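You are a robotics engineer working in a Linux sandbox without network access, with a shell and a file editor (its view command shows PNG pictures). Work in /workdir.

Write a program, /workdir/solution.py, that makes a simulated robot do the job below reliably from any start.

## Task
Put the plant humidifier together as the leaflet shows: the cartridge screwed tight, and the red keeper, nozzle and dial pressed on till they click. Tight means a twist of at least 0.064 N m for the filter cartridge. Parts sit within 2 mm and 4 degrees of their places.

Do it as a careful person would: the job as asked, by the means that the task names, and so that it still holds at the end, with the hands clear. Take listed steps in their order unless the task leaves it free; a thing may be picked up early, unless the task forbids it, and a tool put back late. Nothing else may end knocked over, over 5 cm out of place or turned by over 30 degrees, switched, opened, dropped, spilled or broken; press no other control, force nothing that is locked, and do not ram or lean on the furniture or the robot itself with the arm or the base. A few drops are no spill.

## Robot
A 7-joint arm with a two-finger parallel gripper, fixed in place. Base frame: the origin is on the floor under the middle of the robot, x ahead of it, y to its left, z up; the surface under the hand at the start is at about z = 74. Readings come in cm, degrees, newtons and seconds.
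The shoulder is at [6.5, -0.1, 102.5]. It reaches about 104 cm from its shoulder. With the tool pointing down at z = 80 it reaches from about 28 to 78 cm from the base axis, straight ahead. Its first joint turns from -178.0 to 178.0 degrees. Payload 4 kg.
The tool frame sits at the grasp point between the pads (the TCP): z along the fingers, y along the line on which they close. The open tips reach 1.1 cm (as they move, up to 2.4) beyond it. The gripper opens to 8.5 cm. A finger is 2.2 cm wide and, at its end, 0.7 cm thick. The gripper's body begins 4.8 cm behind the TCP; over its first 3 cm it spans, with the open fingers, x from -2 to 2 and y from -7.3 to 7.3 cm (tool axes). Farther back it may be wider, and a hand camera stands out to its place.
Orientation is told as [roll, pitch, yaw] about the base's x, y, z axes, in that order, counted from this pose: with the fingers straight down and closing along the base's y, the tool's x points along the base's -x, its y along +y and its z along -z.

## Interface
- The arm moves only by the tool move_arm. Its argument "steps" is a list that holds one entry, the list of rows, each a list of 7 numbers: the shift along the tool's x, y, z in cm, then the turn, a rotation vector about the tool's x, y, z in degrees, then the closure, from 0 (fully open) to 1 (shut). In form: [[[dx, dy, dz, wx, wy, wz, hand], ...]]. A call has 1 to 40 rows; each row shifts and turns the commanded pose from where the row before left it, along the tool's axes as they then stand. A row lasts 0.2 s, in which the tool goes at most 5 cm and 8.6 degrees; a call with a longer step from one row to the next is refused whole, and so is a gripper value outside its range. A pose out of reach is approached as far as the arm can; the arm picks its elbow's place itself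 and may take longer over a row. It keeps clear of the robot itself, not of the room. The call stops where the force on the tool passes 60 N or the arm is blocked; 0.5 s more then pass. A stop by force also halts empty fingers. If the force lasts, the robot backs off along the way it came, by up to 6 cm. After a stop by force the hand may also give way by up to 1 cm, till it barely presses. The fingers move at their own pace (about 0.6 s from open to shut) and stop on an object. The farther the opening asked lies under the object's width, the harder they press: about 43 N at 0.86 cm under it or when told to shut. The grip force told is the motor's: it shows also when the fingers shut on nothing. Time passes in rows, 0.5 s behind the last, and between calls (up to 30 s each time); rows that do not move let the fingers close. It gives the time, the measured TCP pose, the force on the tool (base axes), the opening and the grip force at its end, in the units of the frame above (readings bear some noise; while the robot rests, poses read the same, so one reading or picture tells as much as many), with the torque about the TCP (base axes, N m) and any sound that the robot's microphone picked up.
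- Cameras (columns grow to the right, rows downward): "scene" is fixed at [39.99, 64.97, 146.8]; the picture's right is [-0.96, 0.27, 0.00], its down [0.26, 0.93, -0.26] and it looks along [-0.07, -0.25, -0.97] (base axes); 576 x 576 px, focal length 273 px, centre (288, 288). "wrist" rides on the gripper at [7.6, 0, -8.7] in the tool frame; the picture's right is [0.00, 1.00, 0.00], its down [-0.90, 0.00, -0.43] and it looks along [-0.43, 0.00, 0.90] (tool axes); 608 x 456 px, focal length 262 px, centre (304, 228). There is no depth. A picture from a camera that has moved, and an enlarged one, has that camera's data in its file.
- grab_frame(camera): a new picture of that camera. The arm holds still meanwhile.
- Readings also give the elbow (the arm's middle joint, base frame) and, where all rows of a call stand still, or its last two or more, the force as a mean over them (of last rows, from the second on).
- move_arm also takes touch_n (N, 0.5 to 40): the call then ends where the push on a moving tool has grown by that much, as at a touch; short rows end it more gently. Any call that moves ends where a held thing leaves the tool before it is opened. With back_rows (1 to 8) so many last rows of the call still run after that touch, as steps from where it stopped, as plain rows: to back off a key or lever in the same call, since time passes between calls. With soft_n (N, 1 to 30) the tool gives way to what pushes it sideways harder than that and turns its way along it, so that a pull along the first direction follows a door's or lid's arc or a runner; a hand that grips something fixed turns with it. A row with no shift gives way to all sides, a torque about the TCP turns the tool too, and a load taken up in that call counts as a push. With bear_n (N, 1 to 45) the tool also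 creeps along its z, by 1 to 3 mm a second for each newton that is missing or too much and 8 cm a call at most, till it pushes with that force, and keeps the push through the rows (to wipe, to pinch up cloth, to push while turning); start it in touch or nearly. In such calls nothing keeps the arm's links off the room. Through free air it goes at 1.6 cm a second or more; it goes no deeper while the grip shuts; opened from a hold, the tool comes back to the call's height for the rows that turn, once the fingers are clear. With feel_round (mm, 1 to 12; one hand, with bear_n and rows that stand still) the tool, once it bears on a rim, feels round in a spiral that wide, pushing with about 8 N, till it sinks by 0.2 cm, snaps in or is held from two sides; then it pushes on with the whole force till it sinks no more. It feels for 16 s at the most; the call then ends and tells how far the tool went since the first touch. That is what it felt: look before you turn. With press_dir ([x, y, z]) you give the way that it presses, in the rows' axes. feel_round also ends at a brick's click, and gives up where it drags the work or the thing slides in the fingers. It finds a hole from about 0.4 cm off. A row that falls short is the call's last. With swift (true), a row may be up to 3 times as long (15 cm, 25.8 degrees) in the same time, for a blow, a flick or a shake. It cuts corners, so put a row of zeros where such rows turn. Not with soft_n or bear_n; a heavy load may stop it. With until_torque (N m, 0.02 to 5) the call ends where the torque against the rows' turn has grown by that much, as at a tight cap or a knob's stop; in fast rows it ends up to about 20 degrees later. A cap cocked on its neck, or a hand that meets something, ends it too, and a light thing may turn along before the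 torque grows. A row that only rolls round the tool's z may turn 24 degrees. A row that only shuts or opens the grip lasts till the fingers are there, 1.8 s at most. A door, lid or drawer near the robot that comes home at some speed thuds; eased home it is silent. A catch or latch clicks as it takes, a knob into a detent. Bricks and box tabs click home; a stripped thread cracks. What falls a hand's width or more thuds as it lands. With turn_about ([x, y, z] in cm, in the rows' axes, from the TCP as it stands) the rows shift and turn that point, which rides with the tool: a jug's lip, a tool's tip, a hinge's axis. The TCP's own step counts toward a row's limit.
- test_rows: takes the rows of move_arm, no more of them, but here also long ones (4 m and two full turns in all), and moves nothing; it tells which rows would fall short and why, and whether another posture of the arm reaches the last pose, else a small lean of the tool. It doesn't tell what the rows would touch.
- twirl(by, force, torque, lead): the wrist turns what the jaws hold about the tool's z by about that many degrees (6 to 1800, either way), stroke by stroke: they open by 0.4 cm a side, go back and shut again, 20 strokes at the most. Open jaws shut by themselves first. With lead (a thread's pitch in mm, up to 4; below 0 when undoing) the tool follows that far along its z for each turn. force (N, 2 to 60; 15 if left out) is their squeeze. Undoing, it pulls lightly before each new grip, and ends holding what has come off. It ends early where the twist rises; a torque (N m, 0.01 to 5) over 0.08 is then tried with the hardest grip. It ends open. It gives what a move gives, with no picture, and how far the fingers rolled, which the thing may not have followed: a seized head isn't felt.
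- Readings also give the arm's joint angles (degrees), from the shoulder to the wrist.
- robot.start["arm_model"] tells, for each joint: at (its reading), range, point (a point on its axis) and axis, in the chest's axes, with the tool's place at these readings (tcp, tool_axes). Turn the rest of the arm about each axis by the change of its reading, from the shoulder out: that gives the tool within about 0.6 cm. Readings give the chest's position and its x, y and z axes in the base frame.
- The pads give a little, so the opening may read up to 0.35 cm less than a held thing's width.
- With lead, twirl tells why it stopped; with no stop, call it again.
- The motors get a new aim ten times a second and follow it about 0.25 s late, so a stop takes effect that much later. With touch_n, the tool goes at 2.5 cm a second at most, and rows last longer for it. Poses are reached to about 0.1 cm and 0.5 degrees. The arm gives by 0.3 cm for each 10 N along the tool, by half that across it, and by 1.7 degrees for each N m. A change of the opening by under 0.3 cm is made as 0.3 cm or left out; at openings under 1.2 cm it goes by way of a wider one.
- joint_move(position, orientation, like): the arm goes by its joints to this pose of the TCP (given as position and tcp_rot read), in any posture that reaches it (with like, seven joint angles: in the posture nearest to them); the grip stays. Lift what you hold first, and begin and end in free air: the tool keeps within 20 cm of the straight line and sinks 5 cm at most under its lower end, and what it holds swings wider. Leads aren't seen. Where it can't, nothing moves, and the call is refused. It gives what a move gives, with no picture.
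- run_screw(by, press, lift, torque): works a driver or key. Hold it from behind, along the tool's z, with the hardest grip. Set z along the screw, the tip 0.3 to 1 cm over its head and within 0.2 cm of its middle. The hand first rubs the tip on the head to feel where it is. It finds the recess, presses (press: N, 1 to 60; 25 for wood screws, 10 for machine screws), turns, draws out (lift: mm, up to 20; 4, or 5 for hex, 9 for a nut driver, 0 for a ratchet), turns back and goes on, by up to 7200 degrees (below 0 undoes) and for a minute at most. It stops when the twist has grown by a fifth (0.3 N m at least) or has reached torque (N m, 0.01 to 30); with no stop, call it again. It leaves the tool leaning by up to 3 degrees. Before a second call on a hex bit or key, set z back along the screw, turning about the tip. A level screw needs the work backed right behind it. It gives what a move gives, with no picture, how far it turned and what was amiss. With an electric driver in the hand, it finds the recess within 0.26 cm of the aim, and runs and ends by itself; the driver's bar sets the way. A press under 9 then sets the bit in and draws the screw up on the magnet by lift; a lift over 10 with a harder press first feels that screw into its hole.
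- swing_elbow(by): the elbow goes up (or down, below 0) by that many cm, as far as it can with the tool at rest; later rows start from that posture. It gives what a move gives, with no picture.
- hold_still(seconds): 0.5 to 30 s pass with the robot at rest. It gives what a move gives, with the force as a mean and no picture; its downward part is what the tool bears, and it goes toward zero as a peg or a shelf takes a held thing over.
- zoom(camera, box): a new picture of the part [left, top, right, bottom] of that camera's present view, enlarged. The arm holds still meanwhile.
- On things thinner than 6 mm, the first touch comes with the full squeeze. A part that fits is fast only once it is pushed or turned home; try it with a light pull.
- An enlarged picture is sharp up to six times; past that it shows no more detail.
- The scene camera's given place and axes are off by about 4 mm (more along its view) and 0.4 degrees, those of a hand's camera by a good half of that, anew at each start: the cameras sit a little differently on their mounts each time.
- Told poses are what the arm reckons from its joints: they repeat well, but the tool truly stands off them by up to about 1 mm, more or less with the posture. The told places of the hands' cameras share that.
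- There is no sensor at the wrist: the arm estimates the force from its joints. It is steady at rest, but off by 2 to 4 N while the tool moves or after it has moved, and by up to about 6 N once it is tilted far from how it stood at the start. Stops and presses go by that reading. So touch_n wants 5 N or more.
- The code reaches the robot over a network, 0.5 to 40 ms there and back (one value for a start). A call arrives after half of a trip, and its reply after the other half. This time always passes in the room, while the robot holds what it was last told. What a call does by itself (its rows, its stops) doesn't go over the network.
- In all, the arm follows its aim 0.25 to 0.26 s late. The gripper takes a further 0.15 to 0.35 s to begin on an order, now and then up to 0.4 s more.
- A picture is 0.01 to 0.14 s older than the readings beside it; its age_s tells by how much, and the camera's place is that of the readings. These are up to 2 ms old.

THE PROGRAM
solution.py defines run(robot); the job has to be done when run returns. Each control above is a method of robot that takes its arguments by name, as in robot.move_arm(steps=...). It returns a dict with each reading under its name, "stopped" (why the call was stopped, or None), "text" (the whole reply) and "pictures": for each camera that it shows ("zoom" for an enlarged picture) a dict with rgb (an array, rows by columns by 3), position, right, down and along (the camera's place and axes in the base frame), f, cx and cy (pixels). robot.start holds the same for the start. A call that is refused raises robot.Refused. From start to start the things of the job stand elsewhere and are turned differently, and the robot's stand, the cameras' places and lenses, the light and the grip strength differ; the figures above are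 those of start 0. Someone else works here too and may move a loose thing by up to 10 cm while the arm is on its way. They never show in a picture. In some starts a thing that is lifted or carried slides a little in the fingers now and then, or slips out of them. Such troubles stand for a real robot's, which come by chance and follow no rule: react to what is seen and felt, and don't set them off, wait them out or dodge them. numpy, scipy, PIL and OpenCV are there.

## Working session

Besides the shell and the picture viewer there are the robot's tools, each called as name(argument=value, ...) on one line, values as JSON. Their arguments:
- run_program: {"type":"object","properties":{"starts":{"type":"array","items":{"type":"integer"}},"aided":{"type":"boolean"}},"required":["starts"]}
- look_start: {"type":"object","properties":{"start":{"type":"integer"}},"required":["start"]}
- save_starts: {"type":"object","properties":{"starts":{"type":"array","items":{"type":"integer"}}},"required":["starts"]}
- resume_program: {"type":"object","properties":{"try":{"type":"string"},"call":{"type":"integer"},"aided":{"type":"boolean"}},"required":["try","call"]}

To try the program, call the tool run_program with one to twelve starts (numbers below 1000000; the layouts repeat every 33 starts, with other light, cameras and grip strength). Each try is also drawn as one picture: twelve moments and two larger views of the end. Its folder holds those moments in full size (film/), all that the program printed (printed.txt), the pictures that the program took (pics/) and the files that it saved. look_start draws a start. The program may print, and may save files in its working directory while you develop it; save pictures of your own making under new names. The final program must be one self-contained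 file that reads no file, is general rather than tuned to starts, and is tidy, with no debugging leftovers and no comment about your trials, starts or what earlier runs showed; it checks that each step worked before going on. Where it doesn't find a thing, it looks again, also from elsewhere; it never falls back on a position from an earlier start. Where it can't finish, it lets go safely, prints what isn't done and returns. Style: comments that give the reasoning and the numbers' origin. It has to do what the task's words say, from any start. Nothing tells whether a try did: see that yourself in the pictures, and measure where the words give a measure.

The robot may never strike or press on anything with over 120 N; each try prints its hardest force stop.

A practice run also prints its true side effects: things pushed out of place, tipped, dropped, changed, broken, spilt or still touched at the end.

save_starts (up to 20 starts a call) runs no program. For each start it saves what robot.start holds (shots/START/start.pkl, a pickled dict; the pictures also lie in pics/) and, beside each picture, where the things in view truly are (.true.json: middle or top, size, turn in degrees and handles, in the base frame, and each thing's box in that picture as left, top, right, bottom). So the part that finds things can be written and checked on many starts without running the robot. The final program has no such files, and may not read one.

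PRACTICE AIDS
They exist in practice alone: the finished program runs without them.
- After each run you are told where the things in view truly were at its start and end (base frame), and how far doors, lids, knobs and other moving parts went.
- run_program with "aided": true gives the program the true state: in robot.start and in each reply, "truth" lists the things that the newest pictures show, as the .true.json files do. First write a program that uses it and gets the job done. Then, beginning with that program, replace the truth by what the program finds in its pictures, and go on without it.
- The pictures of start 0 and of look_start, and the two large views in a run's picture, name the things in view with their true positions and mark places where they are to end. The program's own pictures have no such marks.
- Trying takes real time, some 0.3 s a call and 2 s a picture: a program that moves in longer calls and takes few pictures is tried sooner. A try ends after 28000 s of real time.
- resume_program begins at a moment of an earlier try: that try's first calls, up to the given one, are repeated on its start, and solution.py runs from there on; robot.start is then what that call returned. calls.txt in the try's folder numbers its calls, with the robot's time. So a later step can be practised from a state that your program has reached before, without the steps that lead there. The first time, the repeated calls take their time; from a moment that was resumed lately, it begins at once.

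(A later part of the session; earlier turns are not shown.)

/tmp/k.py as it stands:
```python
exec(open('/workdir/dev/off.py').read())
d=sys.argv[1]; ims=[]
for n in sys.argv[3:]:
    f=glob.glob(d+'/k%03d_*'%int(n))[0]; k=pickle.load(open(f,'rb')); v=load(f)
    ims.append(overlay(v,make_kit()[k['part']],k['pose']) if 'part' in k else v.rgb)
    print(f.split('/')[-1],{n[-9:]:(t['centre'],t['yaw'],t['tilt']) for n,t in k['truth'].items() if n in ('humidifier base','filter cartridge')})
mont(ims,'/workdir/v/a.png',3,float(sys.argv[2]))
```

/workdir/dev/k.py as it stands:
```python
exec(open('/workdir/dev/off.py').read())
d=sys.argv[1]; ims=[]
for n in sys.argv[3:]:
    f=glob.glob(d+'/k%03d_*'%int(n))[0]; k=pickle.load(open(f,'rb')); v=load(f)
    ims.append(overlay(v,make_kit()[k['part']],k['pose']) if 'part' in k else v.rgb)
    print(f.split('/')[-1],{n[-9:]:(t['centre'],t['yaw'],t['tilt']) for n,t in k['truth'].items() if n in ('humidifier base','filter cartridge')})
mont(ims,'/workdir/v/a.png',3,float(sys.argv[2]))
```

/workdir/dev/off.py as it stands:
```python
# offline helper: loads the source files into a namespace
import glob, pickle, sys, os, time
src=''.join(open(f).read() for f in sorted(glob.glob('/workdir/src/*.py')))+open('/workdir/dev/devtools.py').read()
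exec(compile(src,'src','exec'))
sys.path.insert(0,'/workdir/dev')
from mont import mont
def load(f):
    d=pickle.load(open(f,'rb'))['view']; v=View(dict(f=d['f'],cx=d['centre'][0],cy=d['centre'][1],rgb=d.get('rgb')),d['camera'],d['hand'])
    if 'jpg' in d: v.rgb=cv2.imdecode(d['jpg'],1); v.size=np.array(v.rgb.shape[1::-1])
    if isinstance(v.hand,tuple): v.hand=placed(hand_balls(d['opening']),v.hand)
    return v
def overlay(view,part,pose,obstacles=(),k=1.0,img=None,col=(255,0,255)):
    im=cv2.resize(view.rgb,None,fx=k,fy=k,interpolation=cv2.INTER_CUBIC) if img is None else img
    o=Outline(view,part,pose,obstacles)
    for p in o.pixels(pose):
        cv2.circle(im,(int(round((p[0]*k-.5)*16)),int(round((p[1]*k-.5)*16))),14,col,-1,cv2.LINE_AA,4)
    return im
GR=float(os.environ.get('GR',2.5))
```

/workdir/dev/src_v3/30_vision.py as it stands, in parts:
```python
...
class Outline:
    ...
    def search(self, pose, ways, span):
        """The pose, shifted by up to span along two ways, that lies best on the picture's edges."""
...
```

View /workdir/v/a.png

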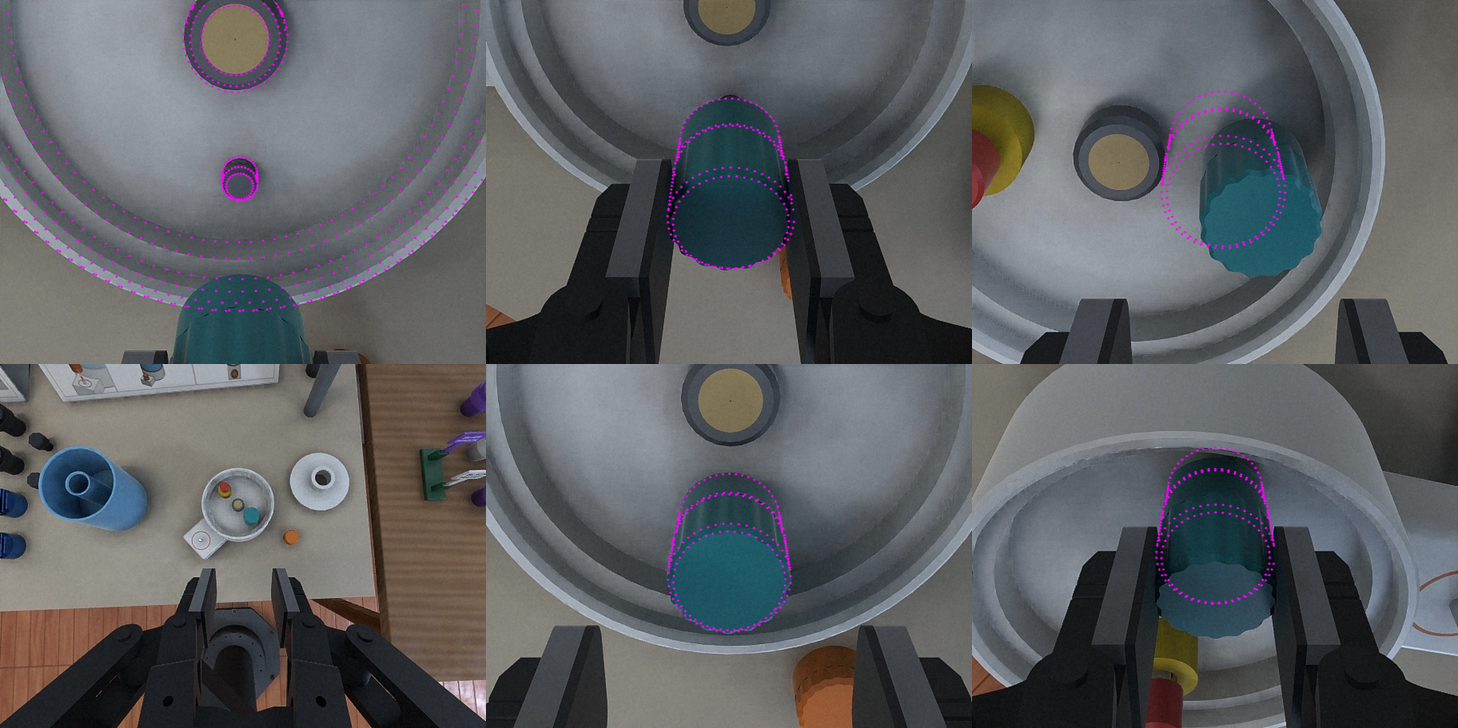

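```bash
cd /workdir && cat > dev/t_twirl.py <<'E'
import glob,re,sys
import numpy as np
for f in sorted(glob.glob('/workdir/runs/0*/log.txt')):
    if int(f.split('/')[3][:3])<int(sys.argv[1]): continue
    L=open(f).read().split('\n'); out=[]; p0=None
    for i,l in enumerate(L):
        if '> twirl' in l:
            if p0 is None:
                d=[x for x in L[:i] if '  down' in x][-1]; v=re.findall(r'\[(.*?)\]',d); out.append('down z%.2f F%.1f'%(float(v[0].split()[2]),np.hypot(*np.array(v[1].split(),float)[:2])))
            r=L[i+1]; v=[np.array(x.split(','),float) for x in re.findall(r'\[([-\d., ]*?)\]',r)[:4]]
            if p0 is None: p0=v[0]
            out.append('%s: %.2f/%+.2f t%.1f F%.1f%s'%(re.search(r'rolled: (-?\d+)',r).group(1) if 'rolled' in r else '?',np.hypot(*(v[0]-p0)[:2]),v[0][2]-p0[2],np.hypot(*v[1][:2]),np.hypot(*v[2][:2]),'T' if 'twist' in r else 'X' if 'stopped' in r else ''))
    if out: print(f.split('/')[3].replace('_start','s'),' | '.join(out))
E
python3 dev/t_twirl.py 31
```

```text
031s21 down z0.46 F1.1 | 360: 0.00/+0.00 t1.6 F1.6 | 360: 0.05/+0.00 t1.5 F0.8 | 323: 0.11/-0.10 t1.8 F0.6T | 2: 0.11/-0.08 t1.8 F1.1T
031s34 down z0.40 F1.2 | 360: 0.00/+0.00 t0.2 F1.0 | 360: 0.03/-0.05 t0.9 F0.9 | 325: 0.06/-0.06 t1.2 F0.4T | 2: 0.09/-0.05 t1.3 F1.3T
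031s37 down z0.39 F1.5 | 360: 0.00/+0.00 t1.0 F0.3 | 360: 0.03/-0.13 t2.0 F0.4 | 341: 0.14/-0.21 t1.9 F1.0T | 2: 0.13/-0.20 t1.9 F0.7T
031s38 down z0.40 F1.4 | 360: 0.00/+0.00 t1.2 F0.5 | 360: 0.05/-0.03 t2.0 F0.8 | 328: 0.19/+0.04 t2.0 F1.6T | 2: 0.18/+0.05 t1.9 F1.1T
031s40 down z0.41 F2.8 | 360: 0.00/+0.00 t0.3 F1.0 | 360: 0.14/-0.03 t1.0 F1.9 | 325: 0.22/-0.06 t1.4 F1.3T | 2: 0.23/-0.05 t1.5 F1.6T
031s42 down z0.74 F2.1 | 360: 0.00/+0.00 t0.5 F1.3 | 360: 0.03/-0.05 t0.8 F1.2 | 325: 0.02/-0.12 t1.1 F1.0T | 2: 0.08/-0.11 t1.2 F0.8T
031s45 down z0.45 F1.8 | 360: 0.00/+0.00 t0.7 F1.5 | 360: 0.05/-0.01 t0.9 F0.8 | 324: 0.21/-0.07 t0.6 F0.3T | 2: 0.21/-0.06 t0.6 F1.4T
031s48 down z0.43 F0.7 | 360: 0.00/+0.00 t0.2 F0.6 | 360: 0.12/-0.10 t0.1 F0.8 | 322: 0.06/-0.17 t0.6 F0.5T | 2: 0.05/-0.14 t0.5 F0.8T
031s53 down z0.42 F1.9 | 360: 0.00/+0.00 t1.6 F0.9 | 360: 0.07/+0.01 t1.3 F1.1 | 327: 0.02/+0.00 t2.5 F1.0T | 2: 0.04/+0.04 t2.3 F1.0T
031s55 down z0.73 F1.0 | 360: 0.00/+0.00 t0.7 F3.5 | 360: 0.04/+0.01 t1.5 F2.4 | 350: 0.22/+0.12 t2.0 F2.1T | 2: 0.21/+0.15 t2.2 F2.2T
032s1 down z0.39 F1.8 | 360: 0.00/+0.00 t0.3 F0.9 | 360: 0.04/-0.11 t0.0 F1.3 | 325: 0.02/-0.28 t0.9 F1.0T | 2: 0.04/-0.26 t0.9 F0.7T
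032s12 down z0.40 F1.1 | 360: 0.00/+0.00 t1.4 F1.8 | 360: 0.14/+0.17 t1.8 F0.7 | 324: 0.26/+0.21 t1.4 F1.3T | 2: 0.30/+0.22 t1.5 F1.9T
032s15 down z0.37 F1.2 | 360: 0.00/+0.00 t0.1 F0.3 | 360: 0.11/-0.03 t0.3 F1.2 | 323: 0.07/-0.08 t0.5 F1.9T | 2: 0.05/-0.05 t0.5 F1.8T
032s4 down z0.39 F1.4 | 360: 0.00/+0.00 t1.3 F0.7 | 360: 0.11/-0.09 t2.1 F1.6 | 341: 0.09/-0.11 t2.8 F1.2T | 2: 0.14/-0.09 t2.6 F1.3T
032s7 down z0.43 F1.8 | 360: 0.00/+0.00 t0.9 F1.1 | 360: 0.12/+0.07 t1.8 F1.7 | 326: 0.20/+0.04 t1.5 F1.3T | 1: 0.24/+0.05 t1.6 F0.6T
033s1 down z0.41 F1.7 | 360: 0.00/+0.00 t0.5 F0.2 | 360: 0.13/-0.04 t0.9 F2.0 | 326: 0.36/+0.00 t1.6 F1.2T | 2: 0.36/+0.02 t1.6 F1.6T
033s22 down z0.39 F0.6 | 360: 0.00/+0.00 t1.0 F0.6 | 360: 0.12/-0.04 t1.1 F0.4 | 321: 0.30/+0.00 t1.6 F0.5T | 2: 0.30/+0.02 t1.6 F0.5T
033s37 down z0.38 F0.9 | 360: 0.00/+0.00 t0.7 F0.9 | 360: 0.06/-0.05 t1.0 F0.5 | 341: 0.22/-0.04 t1.1 F0.7T | 2: 0.27/-0.05 t1.1 F1.5T
033s9 down z0.44 F1.2 | 360: 0.00/+0.00 t1.0 F1.0 | 360: 0.38/+0.10 t0.6 F0.4 | 323: 0.38/+0.17 t0.8 F0.3T | 2: 0.37/+0.18 t0.9 F0.5T
035s100 down z0.46 F1.3 | 360: 0.00/+0.00 t0.8 F0.8 | 360: 0.10/+0.03 t1.0 F1.6 | 326: 0.10/-0.01 t1.4 F2.5T | 2: 0.11/-0.02 t1.4 F2.7T
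035s101 down z0.35 F3.2 | 360: 0.00/+0.00 t0.6 F1.5 | 360: 0.17/-0.07 t0.9 F0.2 | 325: 0.13/-0.13 t1.4 F0.9T | 1: 0.15/-0.11 t1.4 F0.7T
035s102 down z0.45 F0.2 | 360: 0.00/+0.00 t0.6 F0.6 | 360: 0.07/-0.12 t0.4 F0.9 | 325: 0.10/-0.27 t1.1 F1.2T | 2: 0.10/-0.26 t1.1 F2.1T
035s103 down z0.40 F1.4 | 360: 0.00/+0.00 t1.2 F0.4 | 360: 0.07/-0.08 t1.1 F0.9 | 341: 0.17/-0.10 t1.3 F1.4T | 2: 0.19/-0.09 t1.3 F1.3T
035s104 down z0.42 F1.9 | 360: 0.00/+0.00 t0.9 F3.2 | 360: 0.04/-0.13 t0.9 F1.0 | 327: 0.06/-0.20 t0.8 F2.3T | 2: 0.08/-0.19 t0.8 F1.1T
035s105 down z0.46 F0.9 | 360: 0.00/+0.00 t0.4 F0.7 | 360: 0.09/-0.14 t0.5 F1.4 | 324: 0.04/-0.11 t1.3 F0.7T | 2: 0.01/-0.05 t1.3 F1.0T
035s106 down z0.45 F3.7 | 360: 0.00/+0.00 t1.8 F0.2 | 360: 0.22/+0.23 t1.9 F2.6 | 259: 0.40/+0.82 t1.9 F2.2X | -880: 1.25/-0.03 t0.1 F0.7
035s107 down z0.44 F0.0 | 360: 0.00/+0.00 t0.7 F0.9 | 360: 0.17/-0.01 t0.7 F0.9 | 322: 0.08/-0.08 t0.8 F1.7T | 2: 0.08/-0.07 t0.8 F1.0T
035s24 down z0.38 F1.2 | 360: 0.00/+0.00 t0.4 F1.2 | 360: 0.04/-0.08 t0.2 F1.6 | 322: 0.08/-0.09 t0.5 F1.6T | 2: 0.08/-0.07 t0.5 F1.8T
035s26 down z0.45 F0.9 | 360: 0.00/+0.00 t0.4 F1.2 | 360: 0.08/-0.11 t0.8 F0.6 | 323: 0.13/-0.20 t1.3 F0.5T | 1: 0.13/-0.18 t1.3 F0.8T
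035s28 down z0.42 F2.4 | 360: 0.00/+0.00 t0.9 F1.0 | 360: 0.04/-0.10 t0.8 F0.9 | 350: 0.19/-0.19 t1.5 F1.9T | 2: 0.16/-0.18 t1.5 F1.6T
035s30 down z0.37 F3.1 | 360: 0.00/+0.00 t1.2 F1.1 | 360: 0.20/+0.07 t0.7 F0.2 | 323: 0.35/+0.18 t1.5 F1.0T | 2: 0.36/+0.21 t1.5 F1.4T
```

```bash
cd /workdir && sed -n '/ 448 box/,$p' runs/035_start106/log.txt | sed 's/  */ /g' | cut -c1-170 | head -30; python3 dev/k.py runs/035_start24 0.8 1 10 11 40 32 64
```

```text
k001_glance.pkl {'cartridge': ([14.3, 65.6, 75.3], 48.0, 90), 'fier base': ([36.2, 53.4, 77.0], -36.0, 0)}
k010_measure_nozzle.pkl {'cartridge': ([14.3, 65.6, 75.3], 48.0, 90), 'fier base': ([36.2, 53.4, 77.0], -36.0, 0)}
k011_measure_nozzle.pkl {'cartridge': ([14.3, 65.6, 75.3], 48.0, 90), 'fier base': ([36.2, 53.4, 77.0], -36.0, 0)}
k040_measure_nozzle.pkl {'cartridge': ([14.3, 65.6, 75.3], 48.0, 90), 'fier base': ([36.2, 53.4, 77.0], -36.0, 0)}
k032_measure_nozzle.pkl {'cartridge': ([14.3, 65.6, 75.3], 48.0, 90), 'fier base': ([36.2, 53.4, 77.0], -36.0, 0)}
k064_measure_nozzle.pkl {'cartridge': ([14.3, 65.6, 75.3], 48.0, 90), 'fier base': ([36.2, 53.4, 77.0], -36.0, 0)}
```

View /workdir/v/a.png

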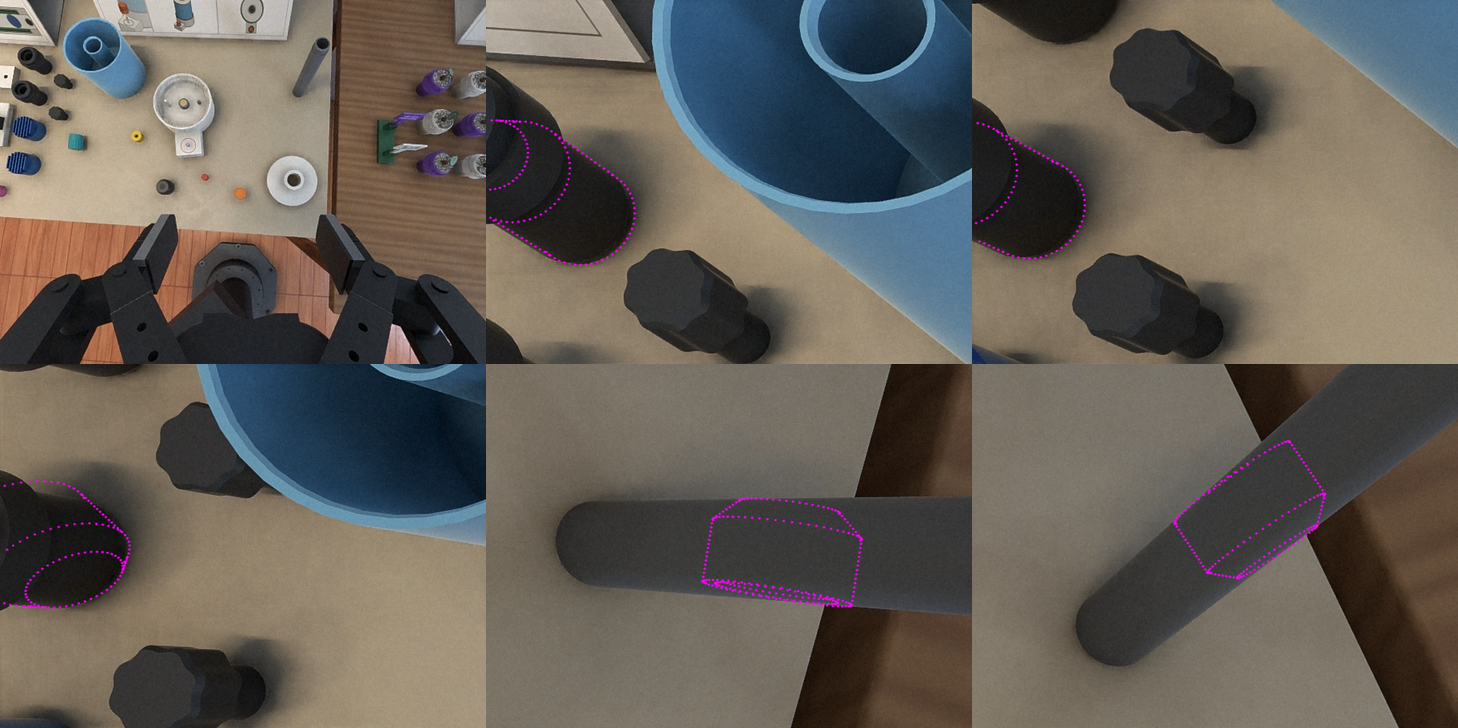

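```bash
cd /workdir && wc -l src/*.py && cat src/00_header.py src/10_geometry.py src/20_parts.py
```

```text
     9 src/00_header.py
   243 src/10_geometry.py
   202 src/20_parts.py
   220 src/30_vision.py
   182 src/40_finding.py
   138 src/50_arm.py
   466 src/60_bench.py
   337 src/70_scout.py
   343 src/80_fitter.py
  2140 total
"""Puts the plant humidifier together in the leaflet's order.

The parts are found by their colours in the wrist camera's pictures and then measured by
fitting their known outlines to enlarged pictures. The job goes in rounds: look over the
bench, plan the next move for the first part that is not done, make it, and check it. So
a part that was moved, or that slid or slipped out of the fingers, is simply met again
in the next round.
"""

import re
from collections import Counter, namedtuple
from contextlib import contextmanager, suppress
from functools import cached_property, lru_cache
from itertools import product

import cv2
import numpy as np
from scipy import ndimage
from scipy.spatial.transform import Rotation

# --------------------------------------------------------------------------
# Poses and the arm's reach. Lengths are in cm, angles in degrees. A pose is
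# (point, matrix whose columns are the axes), in the base frame.
# --------------------------------------------------------------------------

X, Y, Z = np.eye(3)
ROT_ZERO = np.diag([-1.0, 1.0, -1.0])    # the tool's axes where tcp_rot reads 0
SHOULDER = np.array([6.0, 0.0, 102.5])   # this and the lengths: from arm_model
UPPER_ARM, FOREARM, WRIST_TO_TCP = 42.1, 31.4, 31.0
STRETCH = 72.0                           # 1.5 short of straight, where the arm is singular


class Trouble(Exception):
    """Something did not work; the text says what."""


def norm(v):
    return np.linalg.norm(v, axis=-1)


def unit(v):
    return v / np.maximum(norm(v), 1e-9)[..., None]


def wrap(angle):
    return (angle + 180.0) % 360.0 - 180.0


def azimuth(v):
    return np.degrees(np.arctan2(v[1], v[0]))


def level(angle):
    """The horizontal unit vector with that azimuth."""
    return np.array([np.cos(np.radians(angle)), np.sin(np.radians(angle)), 0.0])


def turn(vector):
    """The rotation matrix of a rotation vector in degrees."""
    return cv2.Rodrigues(np.radians(np.asarray(vector, float)))[0]


def turn_between(start, end):
    """The rotation vector that takes start to end, in start's own axes."""
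    return Rotation.from_matrix(start.T @ end).as_rotvec(degrees=True)


def compose(outer, inner):
    return outer[0] + outer[1] @ inner[0], outer[1] @ inner[1]


def relative(outer, pose):
    """The pose in the frame of outer."""
    return (pose[0] - outer[0]) @ outer[1], outer[1].T @ pose[1]


def raised(pose, height):
    return pose[0] + height * Z, pose[1]


def angle_between(a, b):
    return np.degrees(np.arccos(np.clip(unit(a) @ unit(b), -1.0, 1.0)))


def axes_along(axis):
    """Some right-handed axes whose z is the given one."""
    x = unit(np.cross(Y if abs(axis[1]) < 0.9 else X, axis))
    return np.column_stack([x, np.cross(axis, x), axis])


def upright_or_flat(axes):
    """The axes, turned so that their z is exactly vertical or level."""
    z = axes[:, 2]
    rest = np.sign(z[2]) * Z if abs(z[2]) > 0.7 else unit(z * [1, 1, 0])
    return turn(unit(np.cross(z, rest)) * angle_between(z, rest)) @ axes


def hand_axes(heading, tilt):
    """Tool axes with a level closing line and the camera's side towards heading.

    With a positive tilt the fingers point that way too and the camera rises.
    """
    return turn(Z * heading) @ np.diag([1.0, -1.0, -1.0]) @ turn(Y * tilt)


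def heading_and_tilt(axes):
    heading = azimuth(axes[:, 1]) + 90.0
    return heading, np.degrees(np.arctan2(axes[:, 2] @ level(heading), -axes[2, 2]))


def outward(point):
    """The azimuth of a point as seen from the shoulder."""
    return azimuth(point - SHOULDER)


def reach(points):
    """The level distance of points from the shoulder."""
    return norm((points - SHOULDER)[..., :2])


def posture(point, axes, slack=0.0):
    """Joint angles for a pose with the elbow on top, or None if it is out of reach.

    The wrist is kept bent one way: through straight it would flip, and wind its joints up.
    Goals keep a margin to all limits, and the ways to them may use a share of it as slack.
    """
    to_wrist = point - WRIST_TO_TCP * axes[:, 2] - SHOULDER
    span = norm(to_wrist)
    # Nearer than 27 the elbow meets its 145 degree limit; over the base, joint 1 spins.
    if not 28.0 - slack < span < STRETCH + 0.5 * slack or norm(to_wrist[:2]) < 17.0 - 2 * slack:
        return None
    bend = 180.0 - np.degrees(np.arccos(
        (UPPER_ARM ** 2 + FOREARM ** 2 - span ** 2) / (2 * UPPER_ARM * FOREARM)))
    lean = angle_between(to_wrist, Z) - np.degrees(np.arccos(
        (UPPER_ARM ** 2 + span ** 2 - FOREARM ** 2) / (2 * UPPER_ARM * span)))
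    swing = azimuth(to_wrist)
    wrist = (turn(Z * swing) @ turn(Y * (lean + bend))).T @ axes
    roll, pitch = azimuth(wrist[:, 2]), angle_between(wrist[:, 2], Z)
    spin = wrap(azimuth(((turn(Z * roll) @ turn(Y * pitch)).T @ wrist)[:, 0]) + 180.0)
    # The limits are 175, 117 and 175.
    if max(abs(roll) - 125.0, 20.0 - pitch, pitch - 108.0, abs(spin) - 150.0) > 7.0 * slack:
        return None
    return np.array([swing, lean, 0.0, bend, -roll, pitch, -spin])


def pose_of(joints):
    """The pose that has that posture."""
    swing, lean, _, bend, roll, pitch, spin = joints
    upper = turn(Z * swing) @ turn(Y * lean)
    fore = upper @ turn(Y * bend)
    axes = fore @ turn(-Z * roll) @ turn(Y * pitch) @ turn(Z * (180.0 - spin))
    return SHOULDER + (UPPER_ARM * upper + FOREARM * fore + WRIST_TO_TCP * axes)[:, 2], axes


def strain(joints):
    """A cost from 0 to about 1 for postures near a limit or a singularity."""
    _, _, _, bend, roll, pitch, spin = np.abs(joints)
    return (max(0.0, abs(bend - 85.0) - 40.0) / 50.0 + max(0.0, abs(pitch - 65.0) - 30.0) / 50.0
            + max(0.0, roll - 45.0) / 150.0 + (spin / 200.0) ** 2)


def poses_along(start, end, step, step_angle):
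    """Poses on the straight way after start up to end, no more than the given steps apart."""
    shift, twist = end[0] - start[0], turn_between(start[1], end[1])
    count = max(1, int(np.ceil(max(norm(shift) / step, norm(twist) / step_angle))))
    return [(start[0] + share * shift, start[1] @ turn(share * twist))
            for share in np.linspace(0.0, 1.0, count + 1)[1:]]


def swing_along(start, end, step, step_angle):
    """The same with the hand turning as evenly turning joints would, within their limits.

    The joints would also take it round in a loop; it does that only where it cannot go straight.
    """
    joints = posture(*start, 1.0), posture(*end, 1.0)
    probe = [pose_of(between) for between in np.linspace(*joints, 5)]
    count = max(len(poses_along(a, b, step / 4, step_angle / 4)) for a, b in zip(probe, probe[1:]))
    loop = [pose_of(between) for between in np.linspace(*joints, count + 1)[1:]]
    line = list(zip(np.linspace(start[0], end[0], count + 1)[1:], (axes for _, axes in loop)))
    return line if all(posture(*pose, 1.0) is not None for pose in line) else loop


def within_reach(pose):
    """The pose, shifted towards or from the shoulder as far as the arm needs, or None."""
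    away = level(outward(pose[0]))
    for shift in sorted(np.arange(-30.0, 20.0, 0.5), key=abs):
        if posture(pose[0] + shift * away, pose[1], 1.0) is not None:
            return pose[0] + shift * away, pose[1]
    return None


# --------------------------------------------------------------------------
# The hand's shape, as balls (x, y, z, radius) in the tool frame. The figures
# are from the robot's description and from pictures of the hand.
# --------------------------------------------------------------------------

WIDEST = 8.5
CAMERA_AT = np.array([7.58, 0.0, -8.85])
CAMERA_PITCH = 25.5                      # so with this tilt the camera looks straight down
CAMERA_AXES = np.column_stack([Y, turn(-Y * CAMERA_PITCH) @ -X, turn(-Y * CAMERA_PITCH) @ Z])


def tip_reach(opening):
    """How far the tips stand beyond the TCP: they swing on links 5.7 long."""
    return 1.1 + 0.95 * (np.sqrt(5.68 ** 2 - (opening / 2 - 0.54) ** 2) - 4.3)


@lru_cache(maxsize=None)
def hand_balls(opening):
    inner, tip = opening / 2, tip_reach(opening)
    knuckle = (5.6 + 0.08 * opening, -6.5 - 0.29 * opening)
    bars = []    # (x, from (y, z), to (y, z), radius, number of balls)
    for x in (-0.77, -0.26, 0.26, 0.77):
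        bars.append((x, (inner + 0.33, tip - 0.33), (inner + 0.33, tip - 3.6), 0.35, 6))
    for x in (-1, 1):
        bars += [(0.4 * x, (inner + 0.9, tip - 1.1), (inner + 0.9, tip - 4.0), 0.45, 4),
                 (1.35 * x, (inner + 0.7, tip - 4.6), (1.3, -8.0), 0.65, 5),
                 (0.8 * x, (inner + 2.5, tip - 5.1), knuckle, 0.8, 6)]
    bars += [(0.0, (inner + 1.3, tip - 4.7), (inner + 2.0, tip - 5.0), 0.75, 2)]
    bars += [(0.0, (0.8, -6.4), (2.8, -8.3), 1.75, 3),         # palm
             (-4.4, (1.1, -9.0), (1.1, -11.4), 1.3, 3),        # box opposite the camera
             (6.3, (1.2, -15.6), (3.2, -15.6), 2.1, 2)]        # housing behind the camera
    half = np.array([[x, y, z, radius] for x, a, b, radius, count in bars
                     for y, z in np.linspace(a, b, count)])
    middle = [[8.1, 0, -9.9, 2.2], [5.0, 0, -12.0, 1.0], [0, 0, -13.0, 4.0]]    # camera, coupling
    middle += [[0, 0, z, 4.8] for z in (-17.0, -21.0, -26.0, -31.0)]            # wrist
    return np.vstack([half, half * [1, -1, 1, 1], middle])


def placed(balls, pose):
    return np.column_stack([pose[0] + balls[:, :3] @ pose[1].T, balls[:, 3]])


# --------------------------------------------------------------------------
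# Obstacles: each gives the distance from points to it, below 0 inside.
# --------------------------------------------------------------------------

def block(middle, half_sizes):
    def distance(points):
        excess = np.abs(points - middle) - half_sizes
        return norm(np.maximum(excess, 0.0)) + np.minimum(excess.max(axis=-1), 0.0)
    return distance


def distance_to(region):
    """The same for the cells of a grid, counted in cells."""
    return ndimage.distance_transform_edt(~region) - ndimage.distance_transform_edt(region)


def clearance(balls, obstacles):
    return min((float(np.min(distance(balls[:, :3]) - balls[:, 3])) for distance in obstacles),
               default=np.inf)


# --------------------------------------------------------------------------
# The kit. Every part is turned about its own z, with z = 0 at its foot. The
# outlines (radius, height) were measured in pictures of the parts.
# --------------------------------------------------------------------------

def circle(radius, z, count):
    return np.array([radius * level(a) + z * Z for a in np.linspace(0, 360, int(count), False)])


class Solid:
    """A solid of revolution; marks are further circles that show on its surface."""

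    CELL = 0.02

    def __init__(self, outline, marks=(), at=(0.0, 0.0, 0.0)):
        self.outline, self.at = np.array(outline, float), np.array(at, float)
        self.circles = [c for c in (*outline, *marks) if c[0] > 0]
        self.radius, self.height = self.outline.max(axis=0)
        self.corner = np.array([-self.radius, self.outline[:, 1].min()]) - 1.0
        size = (np.array([self.radius, self.height]) + 1.0 - self.corner) / self.CELL
        filled = np.zeros(size[::-1].astype(int) + 1, np.uint8)
        for side in (1, -1):
            corners = np.rint((self.outline * [side, 1] - self.corner) / self.CELL)
            cv2.fillPoly(filled, [corners.astype(np.int32)], 1)
        self.field = self.CELL * distance_to(filled > 0)

    def distance(self, points):
        points = points - self.at
        cell = (np.stack([norm(points[..., :2]), points[..., 2]], -1) - self.corner) / self.CELL
        known = np.clip(cell, 0, np.array(self.field.shape[::-1]) - 1)
        index = np.rint(known).astype(int)
        return self.field[index[..., 1], index[..., 0]] + self.CELL * norm(cell - known)

    def filling(self, count):
        """Points in the material, from its outer half."""
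        spread = np.random.default_rng(0).uniform([-1, -1, 0], 1, (100 * count, 3))
        points = spread * [self.radius, self.radius, self.height]
        points = points[self.distance(self.at + points) < -0.12]
        radii = norm(points[:, :2])
        return self.at + points[radii > max(np.median(radii), radii.max() - 0.6)][:count]

    def edges(self, eye):
        """Points and tangents of the circles, and of the flanks as seen from the eye."""
        points = [p for r, z in self.circles for p in circle(r, z, 16 + 22 * np.sqrt(r) + 8 * r)]
        tangents = list(unit(np.cross(Z, points)))
        eye = eye - self.at
        for (r0, z0), (r1, z1) in zip(self.outline, self.outline[1:]):
            if z1 - z0 < 0.4:
                continue
            grazing = (r0 + (r1 - r0) / (z1 - z0) * (eye[2] - z0)) / max(norm(eye[:2]), 1e-6)
            if abs(grazing) >= 1:
                continue
            for side in (-1, 1):
                ray = level(azimuth(eye) + side * np.degrees(np.arccos(grazing)))
                ends = np.array([r0 * ray + z0 * Z, r1 * ray + z1 * Z])
                count = int(4 + 5 * (z1 - z0))
                points += list(np.linspace(*ends, count + 2)[1:-1])
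                tangents += [unit(ends[1] - ends[0])] * count
        return np.array(points) + self.at, np.array(tangents)


class Part:
    """A part's shape and what is known of it."""

    def __init__(self, name, colour, solids, waist, tips_at, boxes=()):
        self.name, self.colour, self.solids, self.boxes = name, colour, solids, boxes
        self.waist, self.tips_at = waist, tips_at    # gripped at this width, down to this height
        self.radius, self.height = solids[0].radius, solids[0].height
        self.long = self.height > 4 * self.radius
        self.rolls = self.radius < 4.0    # the wider ones land flat if they fall
        self.core = solids[0].filling(80)
        self.halo = np.vstack([circle(self.radius + 0.7, share * self.height, 20)
                               for share in (0.0, 0.3, 0.7, 1.0)])
        self.balls = self.lining()
        self.pose = None         # None while it is lost or in the hand
        self.last_seen = None    # where to begin looking for it then
        self.tumbled = False     # it may lie any way up
        self.host, self.seated, self.done = None, False, False
        self.rise = 0.0          # its foot's height over the table in the end

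    def goes_on(self, host, place, depth, entered, fastening, drop=0.0):
        self.host, self.place, self.rise = host, place, host.rise + place[2]
        self.depth, self.entered, self.fastening, self.drop = depth, entered, fastening, drop

    def lining(self):
        """Balls that line the part's outside, in its own frame."""
        balls = []
        for solid in self.solids:
            size = min(0.5, solid.radius)
            low = solid.outline[:, 1].min()
            for z in np.linspace(low + size, solid.height - size, 2 + int(solid.height / 2.5)):
                ring = solid.at + circle(solid.radius - size, z, 4 + 4 * solid.radius)
                balls += [[*point, size] for point in ring]
        for middle, half_sizes in self.boxes:
            balls += [[*(middle + (half_sizes - 0.5) * signs), 0.5]
                      for signs in product((-1, 0, 1), repeat=3)]
        return np.array(balls)

    def obstacle(self, pose=None):
        foot, axes = pose or self.pose
        pieces = [solid.distance for solid in self.solids] + [block(*box) for box in self.boxes]
        return lambda points: np.min([piece((points - foot) @ axes) for piece in pieces], axis=0)

    def edges(self, pose, eye):
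        """Edge points and tangents in the part's own frame."""
        found = [solid.edges((eye - pose[0]) @ pose[1]) for solid in self.solids]
        return np.vstack([f[0] for f in found]), np.vstack([f[1] for f in found])

    def point(self, local):
        return self.pose[0] + self.pose[1] @ np.asarray(local, float)

    def centred(self, middle, axes):
        """The pose with those axes that has the part's middle there."""
        return middle - axes[:, 2] * self.height / 2, axes

    @property
    def seat(self):
        return self.host.point(self.place)

    @property
    def mouth(self):
        return self.seat + self.depth * Z

    @property
    def bottom(self):
        """The point of the surface under its middle."""
        return self.middle - Z * (self.radius if self.lying else self.height / 2)

    @property
    def middle(self):
        return self.point(Z * self.height / 2)

    @property
    def axis(self):
        return self.pose[1][:, 2]

    @property
    def lying(self):
        return abs(self.axis[2]) < 0.5


# Places in the base's frame, whose x points at the control box.
FLOOR, LEDGE, BOX_TOP = 3.4, 4.4, 2.7
POST = np.array([0.0, -3.2, 0.0])
STUD = np.array([0.0, 3.2, 0.0])
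SPINDLE = np.array([8.9, 0.0, 0.0])
CONTROL_BOX = np.array([[8.2, 0.0, BOX_TOP / 2], [2.6, 2.6, BOX_TOP / 2]])    # middle, half sizes
LID_PLATE = 1.1    # the height of the lid's flat top over its foot


def make_kit():
    """The parts by name, in the leaflet's order."""
    base = Part("base", "white", [
        Solid([(0, 0), (6, 0), (6, 5.17), (5.92, 5.29), (5.72, 5.29), (5.54, 5.07), (5.54, LEDGE),
               (5, LEDGE), (5, FLOOR), (1.1, FLOOR), (1.1, 4.19), (0.94, 4.37), (0, 4.37)],
              marks=[(0.7, 4.38)]),
        Solid([(0, FLOOR), (0.3, FLOOR), (0.3, 5.2), (0.24, 5.2), (0.24, 5.9), (0.13, 6), (0, 6)],
              at=POST),
        Solid([(0, FLOOR), (0.41, FLOOR), (0.41, 4.19), (0.31, 4.36), (0, 4.36)], at=STUD),
        Solid([(0, BOX_TOP), (0.3, BOX_TOP), (0.3, 3.6), (0.2, 3.7), (0, 3.7)],
              marks=[(1.5, BOX_TOP), (1.64, BOX_TOP)], at=SPINDLE)], 2.2, 3.65, [CONTROL_BOX])
    ring = Part("float ring", "yellow", [Solid(
        [(0.5, 0), (1.1, 0), (1.1, 1.4), (0.5, 1.4), (0.38, 1.28), (0.38, 0.12)])], 2.2, 0.4)
    keeper = Part("keeper", "red", [Solid(
        [(0.35, 0), (0.7, 0), (0.7, 1.3), (0.6, 1.4), (0, 1.4), (0, 0.9), (0.25, 0.9),
         (0.25, 0.1)])], 1.4, 0.35)
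    cartridge = Part("cartridge", "teal", [Solid(
        [(0.57, 0), (1.25, 0), (1.25, 1.35), (1.29, 1.35), (1.29, 3.08), (1.17, 3.2), (0, 3.2),
         (0, 1.1), (0.42, 1.1), (0.42, 0.15)])], 2.6, 2.15)
    tank = Part("tank", "blue", [Solid(
        [(1.45, 2.6), (5.1, 2.6), (5.1, 0), (5.5, 0), (5.5, 10), (5.22, 10), (5.09, 9.85),
         (5.09, 3), (1.77, 3), (1.77, 10), (1.57, 10), (1.45, 9.85)])], 3.55, 7.8)
    pipe = Part("pipe", "grey", [Solid(
        [(0.97, 0), (1.38, 0), (1.38, 14.1), (1.25, 14.1), (1.25, 14.88), (1.14, 15),
         (0.97, 15)])], 2.76, 11.8)
    lid = Part("lid", "white", [Solid(
        [(1.48, 0.7), (4.8, 0.7), (4.8, 0), (5.05, 0), (5.05, 0.7), (5.5, 0.7), (5.5, LID_PLATE),
         (2.1, LID_PLATE), (2.1, 2.8), (1.48, 2.8)])], 4.2, 1.4)
    nozzle = Part("nozzle", "black", [Solid(
        [(1.4, 0), (1.7, 0), (1.7, 2), (1.15, 2.7), (0, 2.7), (0, 1), (1.27, 1),
         (1.27, 0.12)])], 3.4, 0.4)
    dial = Part("dial", "orange", [Solid(
        [(0.42, 0), (1.3, 0), (1.26, 1.68), (1.14, 1.8), (0, 1.8), (0, 1.1), (0.31, 1.1),
         (0.31, 0.1)])], 2.6, 0.4)

    # What each part goes on, where its foot ends up in that part's frame, how far above
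    # that it first meets it, under what height it has surely gone in, and how it is
    # fastened. The fingers have no room between the base's boss and ledge, so the ring
    # slides down the last bit of its post by itself.
    ring.goes_on(base, POST + FLOOR * Z, 2.6, 1.3, "laid", drop=0.8)
    keeper.goes_on(base, POST + 5.2 * Z, 0.8, 0.5, "pressed")
    cartridge.goes_on(base, STUD + FLOOR * Z, 1.0, 0.65, "screwed")
    tank.goes_on(base, LEDGE * Z, 0.9, 0.3, "laid")
    pipe.goes_on(tank, (FLOOR - LEDGE) * Z, 11.0, 0.4, "laid")
    lid.goes_on(pipe, 10.3 * Z, 4.0, 0.3, "laid")
    nozzle.goes_on(pipe, 14.1 * Z, 0.9, 0.7, "pressed")
    dial.goes_on(base, SPINDLE + 2.85 * Z, 0.85, 0.55, "pressed")
    cartridge.tumbled = True    # the leaflet's other parts stand; this one comes on its side
    return {part.name: part
            for part in (base, ring, keeper, cartridge, tank, pipe, lid, nozzle, dial)}
```

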